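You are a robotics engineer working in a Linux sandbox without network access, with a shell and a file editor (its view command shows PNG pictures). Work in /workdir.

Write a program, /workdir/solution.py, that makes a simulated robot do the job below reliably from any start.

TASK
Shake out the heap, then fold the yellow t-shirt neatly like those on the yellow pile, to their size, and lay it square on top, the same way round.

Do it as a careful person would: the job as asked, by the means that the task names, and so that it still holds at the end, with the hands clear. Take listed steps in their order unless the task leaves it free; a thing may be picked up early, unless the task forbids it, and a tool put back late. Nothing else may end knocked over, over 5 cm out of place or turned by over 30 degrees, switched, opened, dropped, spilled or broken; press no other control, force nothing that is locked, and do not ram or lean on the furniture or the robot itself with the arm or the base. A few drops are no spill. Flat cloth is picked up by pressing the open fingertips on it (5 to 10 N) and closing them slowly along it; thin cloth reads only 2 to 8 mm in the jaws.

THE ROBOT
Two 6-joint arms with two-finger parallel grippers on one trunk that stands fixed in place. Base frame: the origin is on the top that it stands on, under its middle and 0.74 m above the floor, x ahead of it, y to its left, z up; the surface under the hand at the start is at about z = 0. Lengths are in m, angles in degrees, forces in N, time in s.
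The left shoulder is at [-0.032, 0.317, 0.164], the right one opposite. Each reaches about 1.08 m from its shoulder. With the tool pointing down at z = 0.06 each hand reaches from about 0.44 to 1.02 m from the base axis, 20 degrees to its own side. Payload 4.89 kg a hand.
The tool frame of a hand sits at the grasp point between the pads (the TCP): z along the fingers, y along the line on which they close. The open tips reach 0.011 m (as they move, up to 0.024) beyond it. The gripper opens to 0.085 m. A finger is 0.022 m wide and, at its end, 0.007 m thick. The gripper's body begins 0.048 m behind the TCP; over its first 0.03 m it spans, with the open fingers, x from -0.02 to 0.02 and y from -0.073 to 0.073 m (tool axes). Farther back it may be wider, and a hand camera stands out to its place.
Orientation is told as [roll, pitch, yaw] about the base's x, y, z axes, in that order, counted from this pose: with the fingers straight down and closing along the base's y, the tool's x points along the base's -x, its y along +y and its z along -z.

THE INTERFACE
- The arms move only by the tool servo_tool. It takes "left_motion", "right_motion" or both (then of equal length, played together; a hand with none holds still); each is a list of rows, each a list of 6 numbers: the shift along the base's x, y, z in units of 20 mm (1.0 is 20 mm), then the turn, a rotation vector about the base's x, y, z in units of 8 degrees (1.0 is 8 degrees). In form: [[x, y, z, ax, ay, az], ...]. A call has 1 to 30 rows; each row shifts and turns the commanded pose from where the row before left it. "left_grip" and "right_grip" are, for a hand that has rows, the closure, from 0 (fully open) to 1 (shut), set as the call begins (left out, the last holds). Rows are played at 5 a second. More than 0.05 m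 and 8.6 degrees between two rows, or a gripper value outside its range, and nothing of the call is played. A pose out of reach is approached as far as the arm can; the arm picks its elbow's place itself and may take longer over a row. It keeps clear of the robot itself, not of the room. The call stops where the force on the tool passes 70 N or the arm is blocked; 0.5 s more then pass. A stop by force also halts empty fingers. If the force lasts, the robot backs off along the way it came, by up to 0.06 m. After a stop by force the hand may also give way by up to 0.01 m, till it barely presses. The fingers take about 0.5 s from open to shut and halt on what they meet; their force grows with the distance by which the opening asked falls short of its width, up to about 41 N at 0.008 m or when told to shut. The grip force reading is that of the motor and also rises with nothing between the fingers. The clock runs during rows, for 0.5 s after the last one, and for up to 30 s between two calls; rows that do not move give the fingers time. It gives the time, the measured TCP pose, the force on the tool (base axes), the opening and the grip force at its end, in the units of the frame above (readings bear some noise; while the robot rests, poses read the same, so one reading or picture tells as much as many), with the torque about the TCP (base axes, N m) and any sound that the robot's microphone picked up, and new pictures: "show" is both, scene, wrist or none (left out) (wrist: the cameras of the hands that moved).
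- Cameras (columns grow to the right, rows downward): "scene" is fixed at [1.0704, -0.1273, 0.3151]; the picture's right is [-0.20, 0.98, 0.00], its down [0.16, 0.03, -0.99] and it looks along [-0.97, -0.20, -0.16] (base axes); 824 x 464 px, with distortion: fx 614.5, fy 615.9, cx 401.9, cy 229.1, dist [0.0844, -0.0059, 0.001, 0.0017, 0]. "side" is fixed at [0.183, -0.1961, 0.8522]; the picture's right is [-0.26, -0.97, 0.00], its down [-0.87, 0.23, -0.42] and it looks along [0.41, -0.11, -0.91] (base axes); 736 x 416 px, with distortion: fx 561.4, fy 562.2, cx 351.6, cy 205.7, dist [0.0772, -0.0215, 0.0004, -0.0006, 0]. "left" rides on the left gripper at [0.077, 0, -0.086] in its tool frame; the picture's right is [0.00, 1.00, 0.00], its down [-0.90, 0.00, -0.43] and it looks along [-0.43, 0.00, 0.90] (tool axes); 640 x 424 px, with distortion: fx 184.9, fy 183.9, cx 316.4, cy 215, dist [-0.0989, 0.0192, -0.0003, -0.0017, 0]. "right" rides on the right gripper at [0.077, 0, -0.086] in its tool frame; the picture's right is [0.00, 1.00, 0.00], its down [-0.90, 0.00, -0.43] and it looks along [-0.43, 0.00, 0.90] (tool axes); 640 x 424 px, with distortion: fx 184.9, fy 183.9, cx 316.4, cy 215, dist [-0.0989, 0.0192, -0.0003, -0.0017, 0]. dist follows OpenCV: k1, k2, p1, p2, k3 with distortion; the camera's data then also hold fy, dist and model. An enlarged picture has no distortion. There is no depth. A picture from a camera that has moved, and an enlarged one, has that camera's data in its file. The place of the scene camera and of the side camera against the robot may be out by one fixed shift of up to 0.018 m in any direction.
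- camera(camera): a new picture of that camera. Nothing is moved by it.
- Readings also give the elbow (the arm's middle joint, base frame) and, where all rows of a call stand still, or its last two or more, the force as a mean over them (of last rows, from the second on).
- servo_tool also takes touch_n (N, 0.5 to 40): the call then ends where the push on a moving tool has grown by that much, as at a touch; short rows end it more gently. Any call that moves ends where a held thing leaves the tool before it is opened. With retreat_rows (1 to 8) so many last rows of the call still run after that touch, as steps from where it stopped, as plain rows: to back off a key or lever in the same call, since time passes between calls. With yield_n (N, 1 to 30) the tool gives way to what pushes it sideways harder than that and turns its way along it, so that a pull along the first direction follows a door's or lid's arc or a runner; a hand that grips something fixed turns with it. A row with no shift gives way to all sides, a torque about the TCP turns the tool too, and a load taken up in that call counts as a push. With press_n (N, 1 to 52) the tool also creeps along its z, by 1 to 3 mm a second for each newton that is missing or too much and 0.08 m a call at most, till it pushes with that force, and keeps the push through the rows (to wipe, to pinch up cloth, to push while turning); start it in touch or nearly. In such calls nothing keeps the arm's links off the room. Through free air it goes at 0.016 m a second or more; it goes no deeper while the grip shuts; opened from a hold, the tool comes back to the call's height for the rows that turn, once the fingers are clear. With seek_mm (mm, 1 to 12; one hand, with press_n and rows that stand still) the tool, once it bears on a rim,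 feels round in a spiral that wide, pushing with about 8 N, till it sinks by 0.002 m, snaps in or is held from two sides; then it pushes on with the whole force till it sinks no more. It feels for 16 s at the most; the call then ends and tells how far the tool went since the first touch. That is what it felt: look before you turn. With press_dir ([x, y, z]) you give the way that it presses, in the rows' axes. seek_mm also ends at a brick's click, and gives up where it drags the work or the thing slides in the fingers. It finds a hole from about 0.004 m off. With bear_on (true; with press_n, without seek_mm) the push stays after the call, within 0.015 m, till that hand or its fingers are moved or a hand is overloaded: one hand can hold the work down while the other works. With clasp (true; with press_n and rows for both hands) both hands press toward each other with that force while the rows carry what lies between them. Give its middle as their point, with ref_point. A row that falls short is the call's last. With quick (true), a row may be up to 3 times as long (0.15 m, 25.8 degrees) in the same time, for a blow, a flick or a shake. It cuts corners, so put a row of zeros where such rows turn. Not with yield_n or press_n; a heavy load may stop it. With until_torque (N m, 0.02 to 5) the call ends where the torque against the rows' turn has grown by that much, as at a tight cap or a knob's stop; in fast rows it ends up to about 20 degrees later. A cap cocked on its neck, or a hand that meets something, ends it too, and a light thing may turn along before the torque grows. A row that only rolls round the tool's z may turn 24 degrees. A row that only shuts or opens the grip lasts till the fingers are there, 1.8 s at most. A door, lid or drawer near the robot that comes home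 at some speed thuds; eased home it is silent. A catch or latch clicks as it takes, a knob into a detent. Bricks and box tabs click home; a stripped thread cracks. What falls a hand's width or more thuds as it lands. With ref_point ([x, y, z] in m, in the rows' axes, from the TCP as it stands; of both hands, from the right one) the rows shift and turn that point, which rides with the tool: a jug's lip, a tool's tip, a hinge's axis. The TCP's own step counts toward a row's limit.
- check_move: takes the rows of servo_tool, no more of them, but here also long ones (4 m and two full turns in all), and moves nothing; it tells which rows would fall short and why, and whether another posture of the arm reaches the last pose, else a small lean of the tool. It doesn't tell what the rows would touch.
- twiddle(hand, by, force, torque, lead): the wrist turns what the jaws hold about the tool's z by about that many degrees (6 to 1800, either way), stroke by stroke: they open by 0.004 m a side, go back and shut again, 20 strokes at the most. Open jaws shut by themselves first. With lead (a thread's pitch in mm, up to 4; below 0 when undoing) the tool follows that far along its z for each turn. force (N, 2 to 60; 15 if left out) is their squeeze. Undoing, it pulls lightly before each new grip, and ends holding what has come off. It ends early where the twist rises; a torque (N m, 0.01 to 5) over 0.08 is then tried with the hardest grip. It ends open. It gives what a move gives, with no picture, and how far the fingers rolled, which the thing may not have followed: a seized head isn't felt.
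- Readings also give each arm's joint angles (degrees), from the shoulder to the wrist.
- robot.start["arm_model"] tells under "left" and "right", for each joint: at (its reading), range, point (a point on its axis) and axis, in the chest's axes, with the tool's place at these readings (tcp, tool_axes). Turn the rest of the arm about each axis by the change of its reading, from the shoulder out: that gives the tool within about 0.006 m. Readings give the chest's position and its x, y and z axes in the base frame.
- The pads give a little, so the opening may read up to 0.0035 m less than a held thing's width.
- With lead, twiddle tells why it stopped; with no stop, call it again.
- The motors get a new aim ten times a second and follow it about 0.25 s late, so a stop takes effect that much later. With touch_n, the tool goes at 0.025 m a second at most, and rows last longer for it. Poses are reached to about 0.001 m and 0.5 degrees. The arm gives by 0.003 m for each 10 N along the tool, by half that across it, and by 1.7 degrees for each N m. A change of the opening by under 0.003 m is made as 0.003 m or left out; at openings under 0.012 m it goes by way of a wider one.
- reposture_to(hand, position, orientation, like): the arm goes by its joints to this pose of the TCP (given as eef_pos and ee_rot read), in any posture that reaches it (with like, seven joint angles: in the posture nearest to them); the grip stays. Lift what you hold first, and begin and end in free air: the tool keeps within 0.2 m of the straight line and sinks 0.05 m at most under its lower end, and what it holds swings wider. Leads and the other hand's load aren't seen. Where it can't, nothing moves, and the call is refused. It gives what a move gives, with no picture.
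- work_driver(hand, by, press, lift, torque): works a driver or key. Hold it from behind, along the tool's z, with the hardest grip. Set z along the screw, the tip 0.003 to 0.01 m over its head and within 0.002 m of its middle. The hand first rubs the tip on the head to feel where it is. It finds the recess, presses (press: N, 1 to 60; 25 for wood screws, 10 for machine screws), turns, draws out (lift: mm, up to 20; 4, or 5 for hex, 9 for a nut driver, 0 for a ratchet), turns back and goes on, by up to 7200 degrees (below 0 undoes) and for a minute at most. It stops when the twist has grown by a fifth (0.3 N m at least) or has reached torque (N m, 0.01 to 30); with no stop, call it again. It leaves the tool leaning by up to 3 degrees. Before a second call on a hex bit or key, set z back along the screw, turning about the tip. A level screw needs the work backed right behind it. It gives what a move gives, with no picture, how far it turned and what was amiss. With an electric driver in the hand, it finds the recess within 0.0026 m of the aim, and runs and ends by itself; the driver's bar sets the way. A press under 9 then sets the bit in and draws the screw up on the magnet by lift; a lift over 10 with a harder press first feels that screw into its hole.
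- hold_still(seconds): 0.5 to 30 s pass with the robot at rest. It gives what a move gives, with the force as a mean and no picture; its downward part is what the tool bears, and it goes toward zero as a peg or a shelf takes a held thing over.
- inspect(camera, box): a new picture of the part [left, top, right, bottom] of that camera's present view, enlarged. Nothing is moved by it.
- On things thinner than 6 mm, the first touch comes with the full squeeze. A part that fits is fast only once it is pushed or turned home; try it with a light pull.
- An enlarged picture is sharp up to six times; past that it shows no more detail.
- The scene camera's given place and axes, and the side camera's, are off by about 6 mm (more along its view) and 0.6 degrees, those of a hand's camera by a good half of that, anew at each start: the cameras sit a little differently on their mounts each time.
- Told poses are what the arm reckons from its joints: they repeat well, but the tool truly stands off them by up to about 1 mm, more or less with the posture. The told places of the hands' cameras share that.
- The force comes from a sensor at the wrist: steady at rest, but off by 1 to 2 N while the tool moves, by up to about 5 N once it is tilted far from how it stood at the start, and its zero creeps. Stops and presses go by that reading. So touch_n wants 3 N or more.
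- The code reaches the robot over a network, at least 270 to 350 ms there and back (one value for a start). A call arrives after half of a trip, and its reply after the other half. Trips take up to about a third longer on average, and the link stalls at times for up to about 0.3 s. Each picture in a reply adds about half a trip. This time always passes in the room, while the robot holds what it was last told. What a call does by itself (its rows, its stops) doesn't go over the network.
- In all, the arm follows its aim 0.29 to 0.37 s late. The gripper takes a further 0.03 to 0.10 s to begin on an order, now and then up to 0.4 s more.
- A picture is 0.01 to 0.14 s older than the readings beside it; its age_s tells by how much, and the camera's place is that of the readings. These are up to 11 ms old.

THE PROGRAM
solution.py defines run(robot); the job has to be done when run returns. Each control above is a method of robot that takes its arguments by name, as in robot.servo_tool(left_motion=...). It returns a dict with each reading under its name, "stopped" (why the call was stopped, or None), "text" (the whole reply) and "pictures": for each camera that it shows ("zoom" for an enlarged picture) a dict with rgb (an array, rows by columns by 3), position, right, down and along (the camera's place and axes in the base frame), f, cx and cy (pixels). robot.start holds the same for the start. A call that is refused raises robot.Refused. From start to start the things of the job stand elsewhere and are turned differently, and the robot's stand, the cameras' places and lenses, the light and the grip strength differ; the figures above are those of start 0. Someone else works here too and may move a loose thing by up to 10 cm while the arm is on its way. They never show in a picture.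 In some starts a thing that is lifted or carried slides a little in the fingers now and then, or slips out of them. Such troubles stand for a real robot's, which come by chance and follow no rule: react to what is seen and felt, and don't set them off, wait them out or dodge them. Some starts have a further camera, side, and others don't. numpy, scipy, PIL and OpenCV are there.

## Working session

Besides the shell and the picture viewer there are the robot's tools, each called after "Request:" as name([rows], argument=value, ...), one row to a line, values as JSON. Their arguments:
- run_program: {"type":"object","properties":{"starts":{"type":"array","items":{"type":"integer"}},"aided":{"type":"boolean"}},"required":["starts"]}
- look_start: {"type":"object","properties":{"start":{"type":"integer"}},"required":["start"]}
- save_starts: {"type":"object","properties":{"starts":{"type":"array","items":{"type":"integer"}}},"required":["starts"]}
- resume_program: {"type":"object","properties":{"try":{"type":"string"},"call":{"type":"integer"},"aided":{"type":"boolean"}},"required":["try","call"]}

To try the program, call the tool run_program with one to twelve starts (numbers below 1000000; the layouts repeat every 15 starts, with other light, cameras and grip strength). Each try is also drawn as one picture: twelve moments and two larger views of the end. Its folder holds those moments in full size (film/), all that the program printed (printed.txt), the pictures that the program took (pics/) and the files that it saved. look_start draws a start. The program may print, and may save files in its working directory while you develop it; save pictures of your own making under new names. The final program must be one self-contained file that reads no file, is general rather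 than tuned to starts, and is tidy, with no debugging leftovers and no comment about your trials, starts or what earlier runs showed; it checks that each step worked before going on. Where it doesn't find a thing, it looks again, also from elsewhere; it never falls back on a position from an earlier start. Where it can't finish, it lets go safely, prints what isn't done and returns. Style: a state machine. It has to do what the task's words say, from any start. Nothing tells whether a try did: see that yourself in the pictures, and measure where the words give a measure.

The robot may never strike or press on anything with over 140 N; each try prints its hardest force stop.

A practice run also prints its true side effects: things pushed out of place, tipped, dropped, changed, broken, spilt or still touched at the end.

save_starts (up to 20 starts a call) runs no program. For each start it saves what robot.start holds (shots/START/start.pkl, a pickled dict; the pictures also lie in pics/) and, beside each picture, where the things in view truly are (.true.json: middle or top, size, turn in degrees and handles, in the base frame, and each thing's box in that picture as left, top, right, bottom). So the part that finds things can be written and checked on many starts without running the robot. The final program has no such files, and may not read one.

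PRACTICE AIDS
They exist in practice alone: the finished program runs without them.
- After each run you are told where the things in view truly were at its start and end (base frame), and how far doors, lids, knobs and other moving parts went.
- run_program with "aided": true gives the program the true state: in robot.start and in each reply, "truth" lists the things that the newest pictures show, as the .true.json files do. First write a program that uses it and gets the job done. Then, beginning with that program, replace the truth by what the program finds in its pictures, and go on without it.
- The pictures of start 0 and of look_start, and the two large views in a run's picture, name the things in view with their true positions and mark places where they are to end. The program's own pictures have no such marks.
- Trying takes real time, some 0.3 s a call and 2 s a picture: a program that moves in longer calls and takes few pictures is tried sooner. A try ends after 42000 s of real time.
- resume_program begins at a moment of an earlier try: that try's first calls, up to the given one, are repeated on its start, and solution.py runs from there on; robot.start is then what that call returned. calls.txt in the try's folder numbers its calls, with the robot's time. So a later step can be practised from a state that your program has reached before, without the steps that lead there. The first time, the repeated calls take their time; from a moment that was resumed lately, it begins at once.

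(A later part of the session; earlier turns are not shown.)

View /workdir/view/o.png

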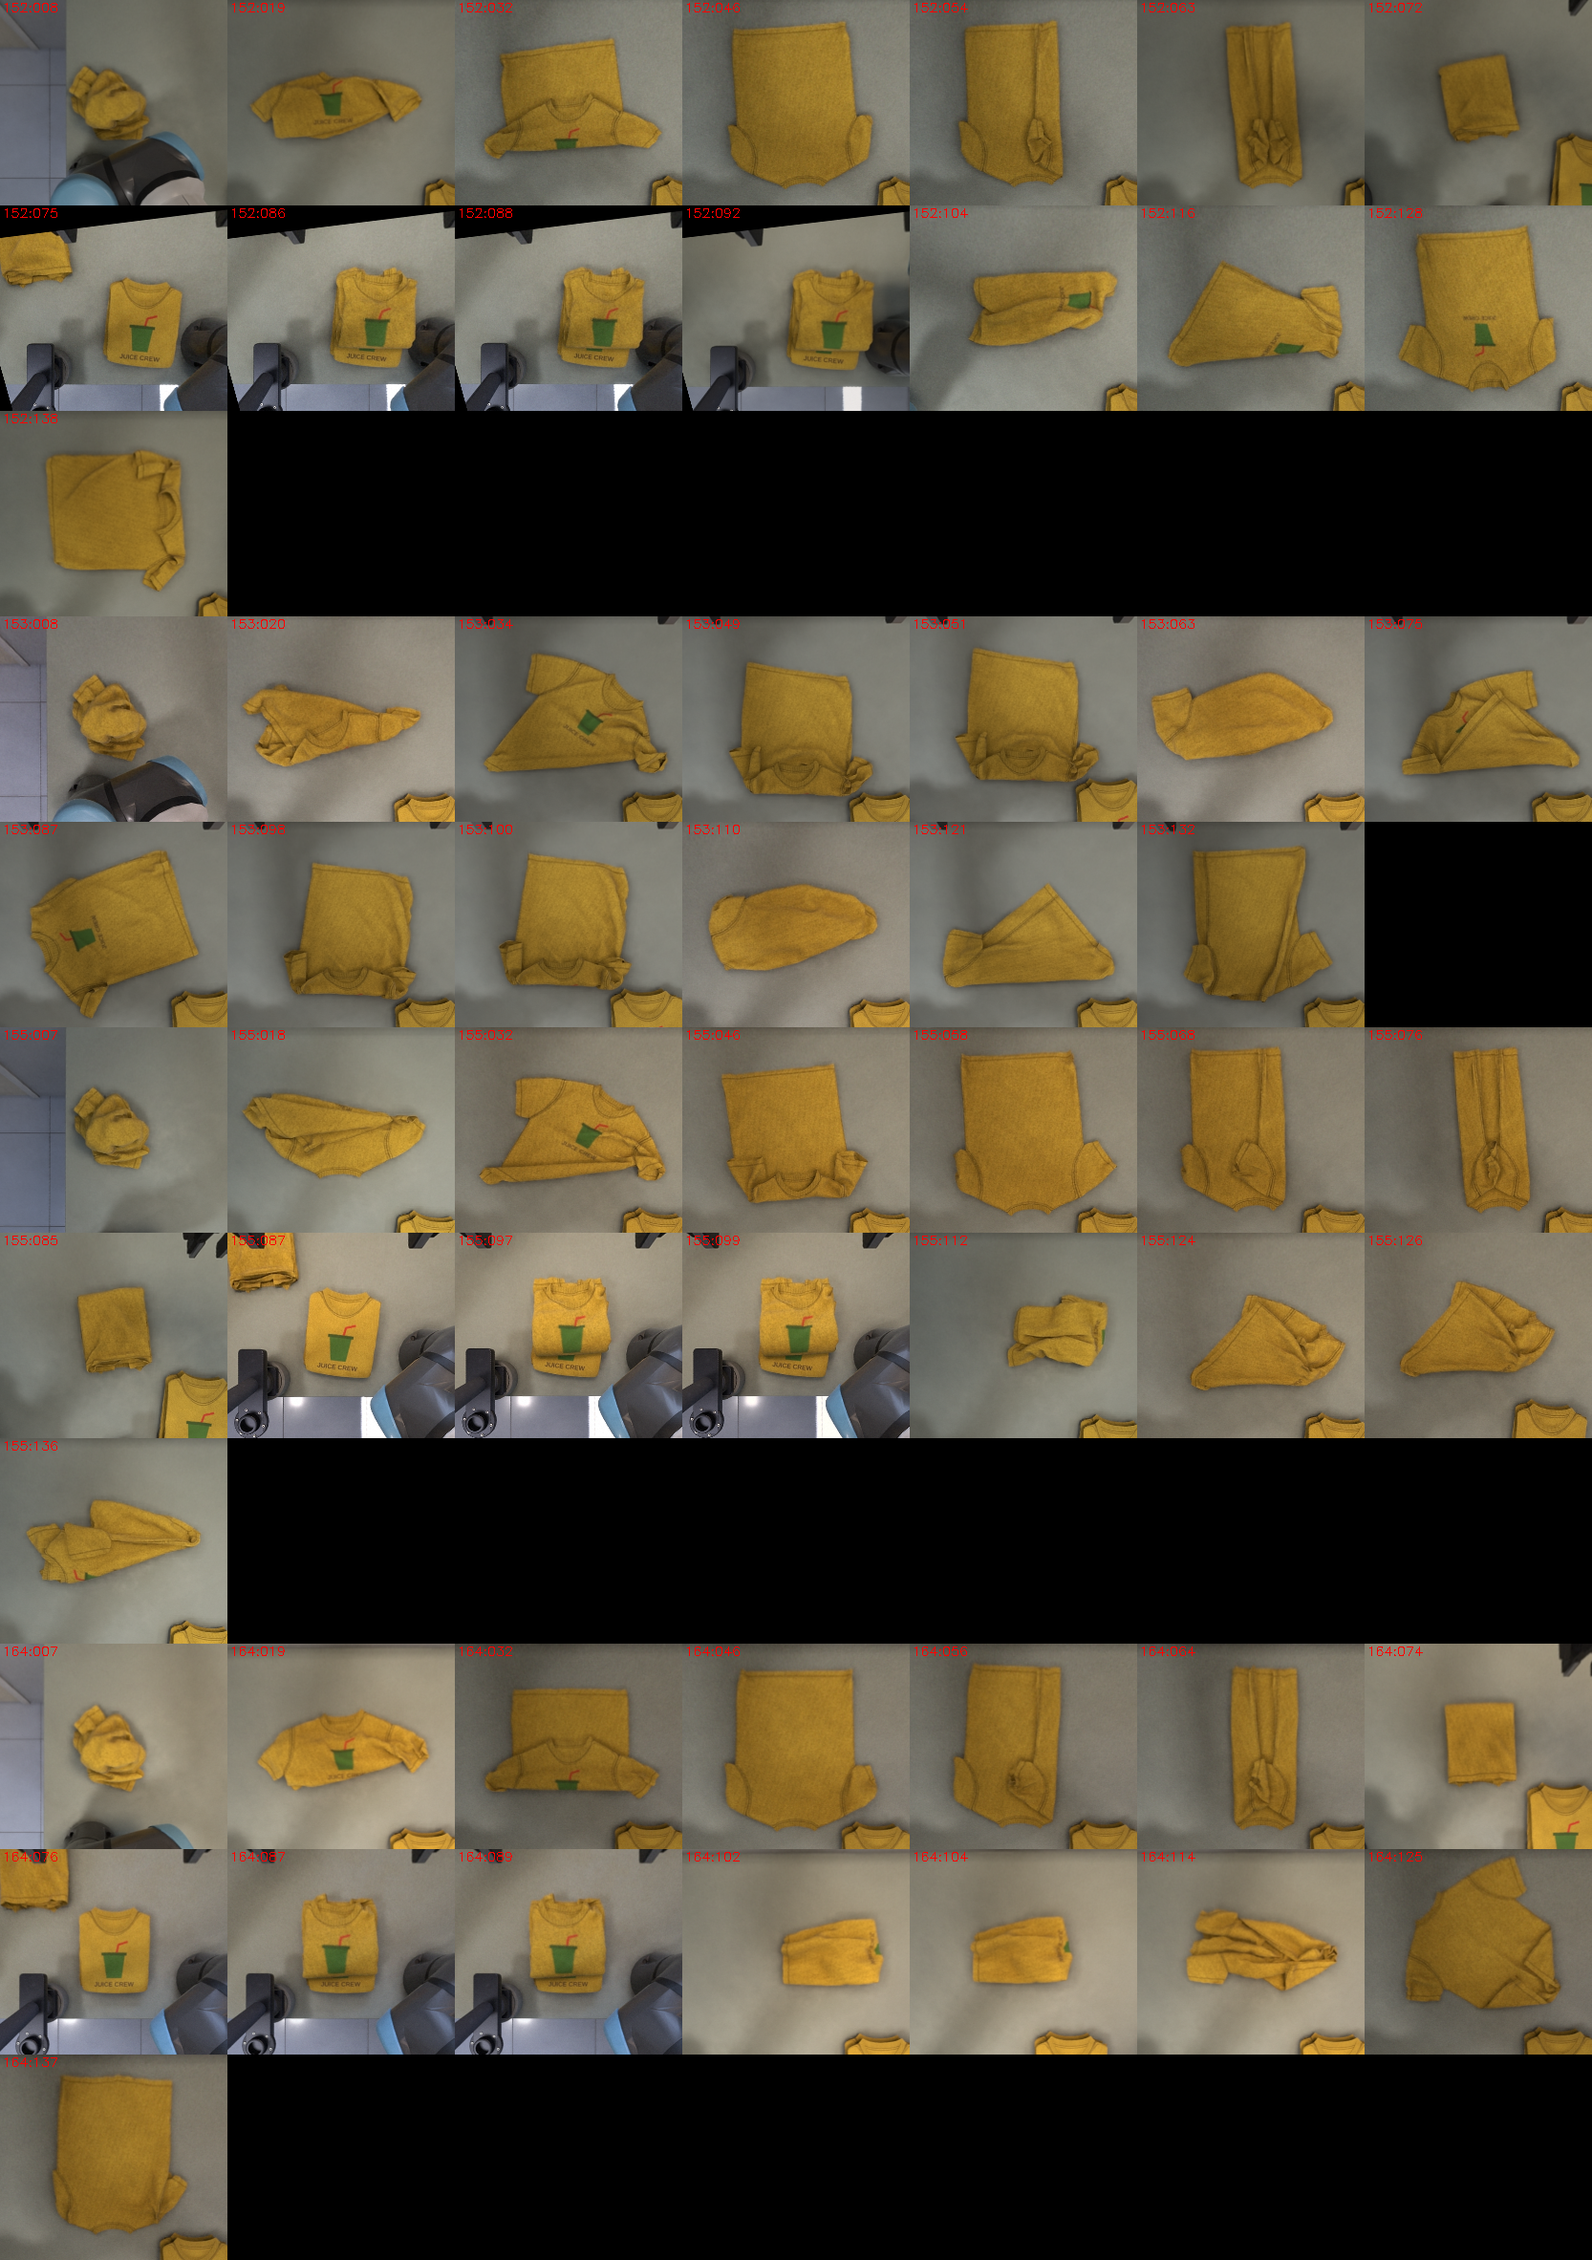

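```bash
cd /workdir && wc -l prog/*.py && cat prog/a_geo.py prog/b_room.py
```

```text
  113 prog/a_geo.py
  275 prog/b_room.py
  144 prog/c_arms.py
  375 prog/d_see.py
  174 prog/e_plans.py
  269 prog/f_job.py
   49 prog/z_dev.py
 1399 total
"""Shakes out a heaped t-shirt, folds it like those on the pile and lays it on top.

A state machine (Job, at the end) looks at the cloth after every step and picks
the next one from what it sees. Lengths are in m, angles in degrees.
"""
import itertools
import math
from collections import Counter, namedtuple
from contextlib import suppress
from enum import Enum, auto

import cv2
import numpy as np
from numpy.linalg import norm
from scipy import ndimage
from scipy.spatial.transform import Rotation

HANDS = ('left', 'right')
OTHER = {'left': 'right', 'right': 'left'}
SIDE = {'left': 1.0, 'right': -1.0}
AHEAD = np.array([1.0, 0.0])
UP = np.array([0.0, 0.0, 1.0])
DOWN = np.diag([-1.0, 1.0, -1.0])  # tool axes with the fingers straight down
OPEN = 0.085                       # widest opening of the jaws
TIP = 0.024                        # from the TCP to the shut fingertips
EMPTY = 0.0008                     # shut jaws that read less hold nothing
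THICK = 0.016                      # and those that read more hold more than a pinch of cloth


class Trouble(Exception):
    """A step did not go as planned."""


# ---------------------------------------------------------------- geometry

def unit(v):
    return np.asarray(v, float) / max(norm(v), 1e-9)


def at(xy, z):
    return np.array([xy[0], xy[1], z], float)


def perp(d):
    return np.array([-d[1], d[0]])


def heading(d):
    return math.degrees(math.atan2(d[1], d[0]))


def way(angle):
    return np.array([math.cos(math.radians(angle)), math.sin(math.radians(angle))])


def swing(d, e):
    """The shortest turn from direction d to direction e."""
    return (heading(e) - heading(d) + 180) % 360 - 180


def turning(vector):
    return Rotation.from_rotvec(vector, degrees=True).as_matrix()


def spin(angle):
    return turning(UP * angle)


def lean(d, angle):
    """The turn that moves the wrist towards d."""
    return turning(at(perp(unit(d)), 0) * angle)


def jaws(d):
    """Tool axes that point down and close along d."""
    return spin(heading(d) - 90) @ DOWN


def pose(xy, z, axes):
    """The TCP pose that has the shut fingertips at a point."""
    return at(xy, z) - TIP * axes[:, 2], axes


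class Frame:
    """Shirt coordinates on the table: u across, v from the collar towards the hem."""

    def __init__(self, origin, down):
        self.o = np.asarray(origin, float)
        self.v = unit(down)
        self.u = -perp(self.v)

    def __call__(self, u, v):
        return self.o + np.multiply.outer(u, self.u) + np.multiply.outer(v, self.v)

    def of(self, xy):
        return (np.asarray(xy) - self.o) @ np.array([self.u, self.v]).T


class Pile(namedtuple('Pile', 'frame width length height print_at')):
    """The top shirt of the pile; its frame starts at the collar."""

    @property
    def middle(self):
        return self.frame(0, self.length / 2)

    def corners(self, grow=0.0):
        u = np.array([-1, 1, 1, -1]) * (self.width / 2 + grow)
        return self.frame(u, self.length / 2 + np.array([-1, -1, 1, 1]) * (self.length / 2 + grow))

    def beside(self, xy):
        """How far points lie outside the pile, seen from above."""
        half = np.array([self.width, self.length]) / 2
        return norm(np.maximum(abs(self.frame.of(xy) - [0, half[1]]) - half, 0), axis=-1)
# ---------------------------------------------------------------- room for the arms
# A path is a list of waypoints. A waypoint maps a hand to its (position, axes) and
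# may also give "step", the longest row on the way there, and "leg", its part of the path.

BASES = {hand: np.array([0.06, 0.42 * SIDE[hand]]) for hand in HANDS}
BALLS = [3, 3, 8, 3, 8, 4, 3, 5, 2, 3, 2]  # per link, from the base to the fingers
RADII = np.repeat([.06, .06, .05, .056, .04, .042, .042, .043, .024, .028, .016], BALLS)
UPPER_ARM, ELBOW, WRIST, FINGERS = 6, 14, 25, 42  # where their balls begin
MAST = np.array([[[0, 0, 0.02], [0, 0, 0.07]]
                 + [[-0.3 * t, 0, 0.1 + t] for t in np.arange(20) * 0.04]])
MAST_RADII = np.array([0.055] * 2 + [0.024] * 20)
LEANS = np.array([(a, b) for a in range(-45, 46, 15) for b in range(-45, 46, 15)
                  if math.hypot(a, b) < 50])  # about the tool's x and y
LEANINGS = turning(np.c_[LEANS, np.zeros(len(LEANS))])

PARKS = [(0.42, 0.3), (0.42, 0.48), (0.42, 0.1), (0.35, 0.68), (0.2, 0.8), (0.5, -0.1)]  # of the left hand
LENS = np.array([0.077, 0, -0.086])  # a hand's camera in its tool frame

Edge = namedtuple('Edge', 'normal distance wall')
Plan = namedtuple('Plan', 'cost path hands')


def posture(hand, p, axes):
    """For TCP poses: the reserve of reach and joint range, and balls that cover the arm."""
    mirror = np.array([1.0, -SIDE[hand], 1.0])
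    p, x, z = p * mirror, axes[:, :, 0] * mirror, axes[:, :, 2] * mirror
    y = np.cross(z, x)
    shoulder = at(BASES['right'], 0.164) + 0 * p
    wrist3 = p - 0.242 * z
    d = wrist3 - shoulder
    pan = np.arctan2(d[:, 1], d[:, 0]) - np.arcsin(0.134 / np.maximum(norm(d[:, :2], axis=1), 0.135))
    out = np.stack([np.cos(pan), np.sin(pan), 0 * pan], 1)
    n = np.cross(UP, out)
    a = np.cross(z, n)
    a /= np.maximum(norm(a, axis=1, keepdims=True), 1e-6)
    wrist2 = wrist3 - 0.1 * a
    wrist1 = wrist2 - 0.134 * n
    d = wrist1 - shoulder
    span = norm(d, axis=1)
    bend = np.arccos(np.clip((span ** 2 - 0.425 ** 2 - 0.392 ** 2) / (2 * 0.425 * 0.392), -1, 1))
    lift = np.arctan2((d * out).sum(1), d[:, 2]) - np.arccos(
        np.clip((span ** 2 + 0.425 ** 2 - 0.392 ** 2) / (2 * span * 0.425), -1, 1))
    elbow = shoulder + 0.425 * (np.sin(lift)[:, None] * out + np.cos(lift)[:, None] * UP)
    pitch = lift + bend + np.arctan2(a[:, 2], (a * out).sum(1))
    yaw = np.arcsin(np.clip((z * n).sum(1), -1, 1))
    roll = np.arctan2((y * a).sum(1), -(x * a).sum(1))
    spare = np.array([[160], [160], [55], [65], [165]]) - np.degrees(
        [abs(pan), bend, -pitch, abs(yaw), abs(roll)])
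    links = [(shoulder - 0.12 * UP, shoulder + 0.02 * UP),
             (shoulder + 0.06 * n, shoulder + 0.158 * n),
             (shoulder + 0.138 * n, elbow + 0.138 * n),
             (elbow + 0.027 * n, elbow + 0.147 * n),
             (elbow + 0.007 * n, wrist1 + 0.007 * n),
             (wrist1 - 0.013 * n, wrist2),
             (wrist2 - 0.01 * a, wrist3 + 0.01 * a),
             (wrist3 - 0.02 * z, p - 0.085 * z),
             (p + 0.045 * x - 0.105 * z, p + 0.08 * x - 0.095 * z),
             (p - 0.06 * z - 0.035 * y, p - 0.06 * z + 0.035 * y),
             (p - 0.012 * y, p + 0.012 * y)]
    balls = [u[:, None] + (v - u)[:, None] * np.linspace(0, 1, count)[:, None]
             for (u, v), count in zip(links, BALLS)]
    return np.minimum(0.805 - span, 0.003 * spare.min(0)), np.concatenate(balls, 1) * mirror


def gap(a, radii_a, b, radii_b):
    """The least gap between two sets of balls, pose by pose."""
    square = (a * a).sum(2)[:, :, None] + (b * b).sum(2)[:, None] - 2 * a @ b.transpose(0, 2, 1)
    return (np.sqrt(np.maximum(square, 0)) - radii_a[:, None] - radii_b).min((1, 2))


def between_arms(left, right):
    return gap(left, RADII, right, RADII) - 0.012


def sight(eye, targets, balls):
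    """The least gap between the lines of sight to the targets and the first balls of an arm."""
    rays = (targets - eye)[:, None]
    t = np.clip(((balls - eye) * rays).sum(2) / (rays * rays).sum(2), 0, 1)
    return (norm(eye + t[..., None] * rays - balls, axis=2) - RADII[:len(balls)]).min()


def sample(path, step, turn):
    """Poses along a path for each hand of its first waypoint; later ones may leave a hand out."""
    now = {hand: path[0][hand] for hand in HANDS if hand in path[0]}
    points = {hand: [p[None]] for hand, (p, _) in now.items()}
    turns = {hand: [axes[None]] for hand, (_, axes) in now.items()}
    for waypoint in path[1:]:
        goal = {hand: waypoint.get(hand, now[hand]) for hand in now}
        moves = {hand: (goal[hand][0] - p,
                        Rotation.from_matrix(goal[hand][1] @ axes.T).as_rotvec(degrees=True))
                 for hand, (p, axes) in now.items()}
        longest = min(step, waypoint.get('step', step))
        count = max(1, *(math.ceil(max(norm(shift) / longest, norm(twist) / turn) - 1e-6)
                         for shift, twist in moves.values()))
        t = np.arange(1, count + 1)[:, None] / count
        for hand, (shift, twist) in moves.items():
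            points[hand].append(now[hand][0] + t * shift)
            turns[hand].append(turning(t * twist) @ now[hand][1])
        now = goal
    return {hand: (np.concatenate(points[hand]), np.concatenate(turns[hand])) for hand in now}


def poses_of(waypoint):
    return {hand: waypoint[hand] for hand in HANDS if hand in waypoint}


def raised(waypoint, height):
    return {hand: (p + UP * height, axes) for hand, (p, axes) in poses_of(waypoint).items()}


def leg(plan, name):
    return [waypoint for waypoint in plan.path if waypoint.get('leg') == name]


class Room:
    """What stands round the arms, and paths that keep clear of it."""

    def __init__(self):
        self.edges = []
        self.pile = None

    def on_table(self, xy):
        """How far points lie within the table's edges."""
        return np.min([edge.distance - xy @ edge.normal for edge in self.edges], 0)

    def off_walls(self, xy):
        return np.min([np.ones(xy.shape[:-1])] + [edge.distance - xy @ edge.normal
                                                  for edge in self.edges if edge.wall], 0)

    def clearance(self, hand, p, axes):
        """The room that one arm has to spare at each pose, and its balls."""
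        reserve, balls = posture(hand, p, axes)
        moving, radii = balls[:, UPPER_ARM:], RADII[UPPER_ARM:]
        spare = [reserve,
                 gap(balls[:, :ELBOW], RADII[:ELBOW], balls[:, WRIST:], RADII[WRIST:]) - 0.05,
                 gap(moving, radii, MAST, MAST_RADII) - 0.02,
                 (balls[:, UPPER_ARM:FINGERS, 2] - RADII[UPPER_ARM:FINGERS]).min(1) + 0.01,
                 (self.off_walls(moving[..., :2]) - radii).min(1) - 0.015]
        if self.pile:
            above = np.maximum(moving[..., 2] - self.pile.height, 0)
            spare.append((np.hypot(self.pile.beside(moving[..., :2]), above) - radii).min(1))
        return np.min(spare, 0), balls

    def margin(self, path):
        """The least room along a path of both hands; below zero it can't be played."""
        bare = [poses_of(waypoint) for waypoint in path]
        spare, balls = zip(*(self.clearance(hand, *poses)
                             for hand, poses in sample(bare, 0.06, 20).items()))
        return min(np.min(spare), between_arms(*balls).min())

    def ease(self, path):
        """Leans the tools about their tips where the arms need the room; gives cost and path.

        The first waypoint is a pinch: there they may only lean about the line of closing.
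        """
        if self.margin(path) > 0.008:
            return 0.0, path
        dense = [path[0]]
        for waypoint in path[1:]:
            poses = sample([dense[-1], poses_of(waypoint)], 0.1, 40)
            dense += [{**waypoint, **{hand: (p[i], axes[i]) for hand, (p, axes) in poses.items()}}
                      for i in range(1, len(poses['left'][0]))]
        size = norm(LEANS, axis=1)
        change = norm(LEANS[:, None] - LEANS, axis=2)
        change = 1e-4 * change + 1e-5 * change ** 2
        pinching = np.where((LEANS[:, 0] == 0) & (size <= 30), 4e-4 * size ** 2, 9.0)
        total, trail = pinching[:, None] + pinching, []
        for waypoint in dense:
            leant, spare, balls = {}, {}, {}
            for hand in HANDS:
                p, axes = waypoint[hand]
                options = axes @ LEANINGS
                leant[hand] = (p + TIP * (axes[:, 2] - options[:, :, 2]), options)
                spare[hand], balls[hand] = self.clearance(hand, *leant[hand])
            i, j = np.nonzero(np.logical_and.outer(
                *(spare[hand] > min(0, spare[hand].max() - 0.01) for hand in HANDS)))
            room = np.full(total.shape, -0.2)
            room[i, j] = np.minimum(between_arms(balls['left'][i], balls['right'][j]),
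                                    np.minimum(spare['left'][i], spare['right'][j]))
            hop = change if trail else np.where(change > 0, 99.0, 0.0)
            first = total[:, None, :] + hop[:, :, None]
            second = first.min(0)[:, :, None] + hop
            trail.append((first.argmin(0), second.argmin(1), leant))
            total = (second.min(1) + 5e-5 * (size[:, None] + size)
                     + 3 * np.maximum(0.01 - room, 0) + (room < 0.002))
        i, j = np.unravel_index(total.argmin(), total.shape)
        for waypoint, (first, second, leant) in reversed(list(enumerate(trail))):
            dense[waypoint] = {**dense[waypoint], **{hand: (leant[hand][0][k], leant[hand][1][k])
                                                     for hand, k in zip(HANDS, (i, j))}}
            j = second[i, j]
            i = first[i, j]
        return 0.1 * total.min(), dense

    def choose(self, plans, tries=3):
        """The cheapest of the plans that has room, its tools leant as needed, or None."""
        def promise(plan):
            return (plan.cost + max(0.01 - self.margin(plan.path), 0)
                    + max(0.004 - self.margin(plan.path[:1]), 0))

        best = None
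        for n, plan in enumerate(sorted(plans, key=promise)[:3 * tries]):
            if best and (n >= tries or best.cost <= plan.cost + 0.001):
                break
            cost, path = self.ease(plan.path)
            cost += plan.cost
            if (not best or cost < best.cost) and self.margin(path) > 0:
                best = Plan(cost, path, plan.hands)
        return best

    def parks(self, hand):
        """Poses where an idle hand has room to wait, and its arm's balls at each."""
        p = np.array([(x, y * SIDE[hand], 0.28) for x, y in PARKS])
        spare, balls = self.clearance(hand, p, np.tile(DOWN, (len(p), 1, 1)))
        return [((p[i], DOWN), balls[i]) for i in np.nonzero(spare >= min(0.01, spare.max()))[0]]

    def parked(self, path):
        """The path, with a place out of the way for a hand that it leaves idle."""
        for hand in set(HANDS) - set(path[0]):
            busy = posture(OTHER[hand], *sample(path, 0.06, 20)[OTHER[hand]])[1]
            park, _ = max(self.parks(hand),
                          key=lambda park: min(between_arms(busy, park[1][None]).min(), 0.06))
            path = [{**path[0], hand: park}] + path[1:]
        return path

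    def lookout(self, now, xy, height, targets):
        """A hand and a waypoint from which its camera looks down on the targets past both arms."""
        options = []
        for hand, yaw, shift in itertools.product(
                HANDS, (0, 45, -45), [(0, 0)] + [0.12 * way(a) for a in range(0, 360, 60)]):
            eye = at(xy - 0.15 * height * way(yaw) + shift, height)
            axes = Rotation.align_vectors([at(xy, 0) - eye], [at(0.15 * way(yaw), -1)])[0].as_matrix()
            axes = axes @ spin(yaw) @ DOWN
            p = eye - axes @ LENS
            spare, own = self.clearance(hand, p[None], axes[None])
            for park, other in self.parks(OTHER[hand]) if spare[0] > 0.005 else ():
                clear = min(sight(eye, targets, own[0, :WRIST]), sight(eye, targets, other), 0.02)
                cost = (norm(shift) + 0.002 * abs(yaw) - 10 * clear + 0.02 * norm(p - now[hand][0])
                        + 0.02 * norm(park[0] - now[OTHER[hand]][0]))
                if between_arms(own, other[None])[0] > 0.01:
                    options.append((cost, hand, {hand: (p, axes), OTHER[hand]: park}))
        if not options:
            raise Trouble('no place to look from')
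        return min(options, key=lambda option: option[0])[1:]

    def route(self, start, goal):
        """A path through free air between two waypoints, or None."""
        def high(waypoint):
            return {hand: (at(p, max(p[2], 0.14)), axes) for hand, (p, axes) in waypoint.items()}

        goal = {**start, **goal}
        a, b = high(start), high(goal)
        home = {hand: (np.array([0.42, 0.28 * SIDE[hand], 0.25]), DOWN) for hand in HANDS}
        half = {hand: ((a[hand][0] + b[hand][0]) / 2, spin(-30 * SIDE[hand]) @ DOWN) for hand in HANDS}
        vias = [[]] + [[{hand: b[hand]}] for hand in HANDS]
        for stop in (half, home):
            vias += [[stop]] + [[{**b, hand: stop[hand]}] for hand in HANDS]
            vias += [[{hand: stop[hand]}, {OTHER[hand]: b[OTHER[hand]]}] for hand in HANDS]
        vias += [[{hand: home[hand]}, home] + last for hand in HANDS
                 for last in ([], [{'left': b['left']}], [{'right': b['right']}])]
        ends = min(0.004, self.margin([a]) - 0.002, self.margin([b]) - 0.002)
        for least in (ends, ends - 0.01):
            for via in vias:
                if self.margin([a] + via + [b]) > least:
                    return without_stops(start, [a] + via + [b, goal])
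        return None


def without_stops(start, path):
    now, moving = dict(start), []
    for waypoint in path:
        if any(norm(p - now[hand][0]) + norm(axes - now[hand][1]) > 1e-3
               for hand, (p, axes) in waypoint.items()):
            moving.append(waypoint)
        now.update(waypoint)
    return moving
```

```bash
cd /workdir && cat prog/c_arms.py prog/z_dev.py tools/build.py
```

```text
# ---------------------------------------------------------------- moving

ROW = np.array([0.02] * 3 + [8.0] * 3)  # the units of a row
ZOOM = [130, 10, 502, 256]              # the part of a hand's picture above its fingers


class Arms:
    """The two arms: where they have been told to be, and the moves that handle cloth."""

    def __init__(self, robot, room):
        self.robot, self.room, self.last = robot, room, robot.start
        self.aim = self.poses()
        self.plan = None  # the plan of the cloth that is being held

    def poses(self):
        return {hand: (np.array(self.last[hand + '_eef_pos']), Rotation.from_euler(
            'xyz', self.last[hand + '_ee_rot'], degrees=True).as_matrix() @ DOWN) for hand in HANDS}

    def force(self, hand):
        return np.array(self.last[hand + '_force'])

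    def width(self, hand):
        return self.last[hand + '_grip_width']

    def call(self, rows, grip, **options):
        """One call of rows, each a shift and a turn, with the jaws' openings by hand."""
        aim = dict(self.aim)
        for hand in rows:
            options[hand + '_motion'] = (rows[hand] / ROW).tolist()
            if hand in grip:
                options[hand + '_grip'] = 1 - grip[hand] / OPEN
            for row in rows[hand]:
                aim[hand] = (aim[hand][0] + row[:3], turning(row[3:]) @ aim[hand][1])
        self.last = self.robot.servo_tool(**options)
        log_call(self.last)
        self.aim = self.poses()
        if self.last['stopped']:
            if 'touch_n' not in options:
                raise Trouble(self.last['stopped'])
            return
        for hand, (p, axes) in aim.items():
            now, force = self.aim[hand][0], self.force(hand)
            if hand in rows and 'press_n' in options:
                self.aim[hand] = (now - UP * 0.0003 * force[2], axes)
            elif norm(p - now) > 0.015 or norm(axes - self.aim[hand][1]) > 0.15:
                raise Trouble(f'the {hand} arm fell short')
            elif norm(p - now) < 0.004 or norm(force) > 2.5:
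                self.aim[hand] = (p, axes)

    def go(self, path, grip=(), **options):
        """Plays a path from where the hands are."""
        start = {hand: self.aim[hand] for hand in HANDS
                 if hand in grip or any(hand in waypoint for waypoint in path)}
        rows = {hand: np.c_[np.diff(p, axis=0), Rotation.from_matrix(
            axes[1:] @ axes[:-1].transpose(0, 2, 1)).as_rotvec(degrees=True)]
            for hand, (p, axes) in sample([start] + (path or [{}]), 0.049, 8.5).items()}
        count = max(map(len, rows.values()), default=0)
        for first in range(0, count, 30):
            self.call({hand: rows[hand][first:first + 30] for hand in rows}, grip,
                      **(options if first + 30 >= count else {}))

    def shift(self, hands, shifts, grip=(), **options):
        self.call(dict.fromkeys(hands, np.c_[shifts, np.zeros((len(shifts), 3))]), grip, **options)

    def travel(self, goal, grip=(), then=(), **options):
        """Goes through free air to a waypoint, and from there along a path."""
        path = self.room.route(self.aim, goal)
        if path is None:
            raise Trouble('no free way')
        self.go(path + list(then), grip, **options)

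    def pinch(self, plan, width, force=7):
        """Presses the open fingertips on the cloth at the start of a plan and shuts them."""
        if not plan:
            raise Trouble('no room for the arms')
        hands, start = plan.hands, poses_of(plan.path[0])
        shorter = np.interp(width, [0.02, 0.047, 0.065], [0.0002, 0.003, 0.0065])
        touching = {hand: (p + shorter * axes[:, 2] + UP * (abs(axes[2, :2]) @ (0.011, width / 2)),
                           axes) for hand, (p, axes) in start.items() if hand in hands}
        self.travel({**start, **raised(touching, 0.05)}, dict.fromkeys(hands, width),
                    [raised(touching, 0.008), raised(touching, -0.0012)])
        self.plan = plan
        for _ in range(5):
            if all(3 < self.force(hand)[2] < 14 for hand in hands):
                break
            self.shift(hands, np.zeros((3, 3)), press_n=force, press_dir=[0, 0, -1])
        self.shift(hands, np.zeros((1, 3)), dict.fromkeys(hands, 0), press_n=force, press_dir=[0, 0, -1])
        self.check_hold()

    def check_hold(self):
        if not all(EMPTY < self.width(hand) < THICK for hand in self.plan.hands):
            raise Trouble('the cloth is not in the fingers')

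    def follow(self, name, **options):
        """Takes the cloth along one leg of its plan."""
        self.go(leg(self.plan, name), **options)
        self.check_hold()

    def shake(self, d, strokes):
        stroke = at(d, 0)
        self.shift(self.plan.hands, [stroke / 2] + [-stroke, stroke] * (strokes - 1)
                   + [-stroke, stroke / 2], quick=True)
        self.check_hold()

    def stretch(self, most):
        """Pulls the hands apart until the cloth is taut; the rest of the plan keeps that width."""
        span = self.aim['left'][0] - self.aim['right'][0]
        row = np.r_[0.005 * unit(span), 0, 0, 0]
        self.call({hand: np.tile(row * SIDE[hand], (round(most / 0.01), 1)) for hand in HANDS}, (),
                  touch_n=3.5)
        self.check_hold()
        more = (norm(self.aim['left'][0] - self.aim['right'][0]) - norm(span) - 0.012) / 2
        for waypoint in leg(self.plan, 'lay'):
            for hand in HANDS:
                p, axes = waypoint[hand]
                waypoint[hand] = (p + more * SIDE[hand] * unit(span), axes)

    def release(self):
        """Opens the jaws and draws them off the cloth."""
        hands, self.plan = self.plan.hands, None
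        back = {hand: (p - 0.018 * axes[:, 2], axes) for hand, (p, axes) in self.aim.items()
                if hand in hands}
        clear = {hand: (p - 0.017 * axes[:, 2] + 0.025 * UP, axes) for hand, (p, axes) in back.items()}
        self.go([{}, {}, back, clear], dict.fromkeys(hands, 0.032))

    def put_back(self):
        """Takes held cloth back the way it came, and lets go of it."""
        if not self.plan:
            return
        path = self.plan.path
        reached = np.argmin([sum(norm(p - self.aim[hand][0]) for hand, (p, _) in poses_of(w).items())
                             for w in path])
        try:
            if reached:
                self.go(path[reached:0:-1] + [{**raised(path[0], 0.012), 'step': 0.02}])
        finally:
            self.release()

    def look(self, xy, height, targets):
        """An enlarged picture from above a point, with no arm in the way to the targets."""
        hand, goal = self.room.lookout(self.aim, xy, height, targets)
        self.travel(goal, {hand: OPEN})
        log_call(None)
        return self.robot.inspect(camera=hand, box=ZOOM)['pictures']['zoom']


LOG = open('log.txt', 'w')
CALLS = [0]


def log(*a):
    print(*[np.round(x, 4).tolist() if isinstance(x, (np.ndarray, np.floating, float)) else x for x in a], file=LOG, flush=True)


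def log_call(L):
    CALLS[0] += 1
    if L is None:
        return log(f'#{CALLS[0]} inspect')
    f = lambda h: f"{h[0]}={np.round(L[h+'_eef_pos'],3).tolist()} {np.round(L[h+'_ee_rot']).astype(int).tolist()} w={L[h+'_grip_width']} F={np.round(L[h+'_force']).astype(int).tolist()}"
    log(f"#{CALLS[0]} t={L['clock']} {(L.get('stopped') or '')[:90]} {f('left')} {f('right')}".replace(', ', ','))
    if 'reach' in L['text'] or 'short' in L['text']:
        log('   TEXT', L['text'][:400])
    if L['clock'] > LIMIT:
        raise TimeUp


class TimeUp(BaseException):
    pass


class Spy:
    def __init__(self, robot):
        self.robot = robot

    def __getattr__(self, name):
        return getattr(self.robot, name)

    def inspect(self, **k):
        o = self.robot.inspect(**k)
        for t in o.get('truth') or []:
            if 'shirt' in t['name'] and (t['name'].startswith('yellow') or t['centre'][2] > 0.02):
                log('   TRUTH', str({k: v for k, v in t.items() if k not in ('box', 'boxes')}).replace(', ', ',')[:600])
        return o


def run(robot):
    try:
        Job(Spy(robot)).run()
    except TimeUp:
        print('time cap')


LIMIT = 290
import sys,re
dev='dev' in sys.argv
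parts=[open(f'/workdir/prog/{n}.py').read().rstrip('\n') for n in ('a_geo','b_room','c_arms','d_see','e_plans','f_job') if __import__('os').path.exists(f'/workdir/prog/{n}.py')]
s='\n\n\n'.join(parts)+'\n'
if dev: s+=open('/workdir/prog/z_dev.py').read()
else: s=''.join(l for l in s.splitlines(True) if not re.match(r'\s*log(_call)?\(',l))
open(sys.argv[sys.argv.index('-o')+1] if '-o' in sys.argv else '/workdir/solution.py','w').write(s)
```

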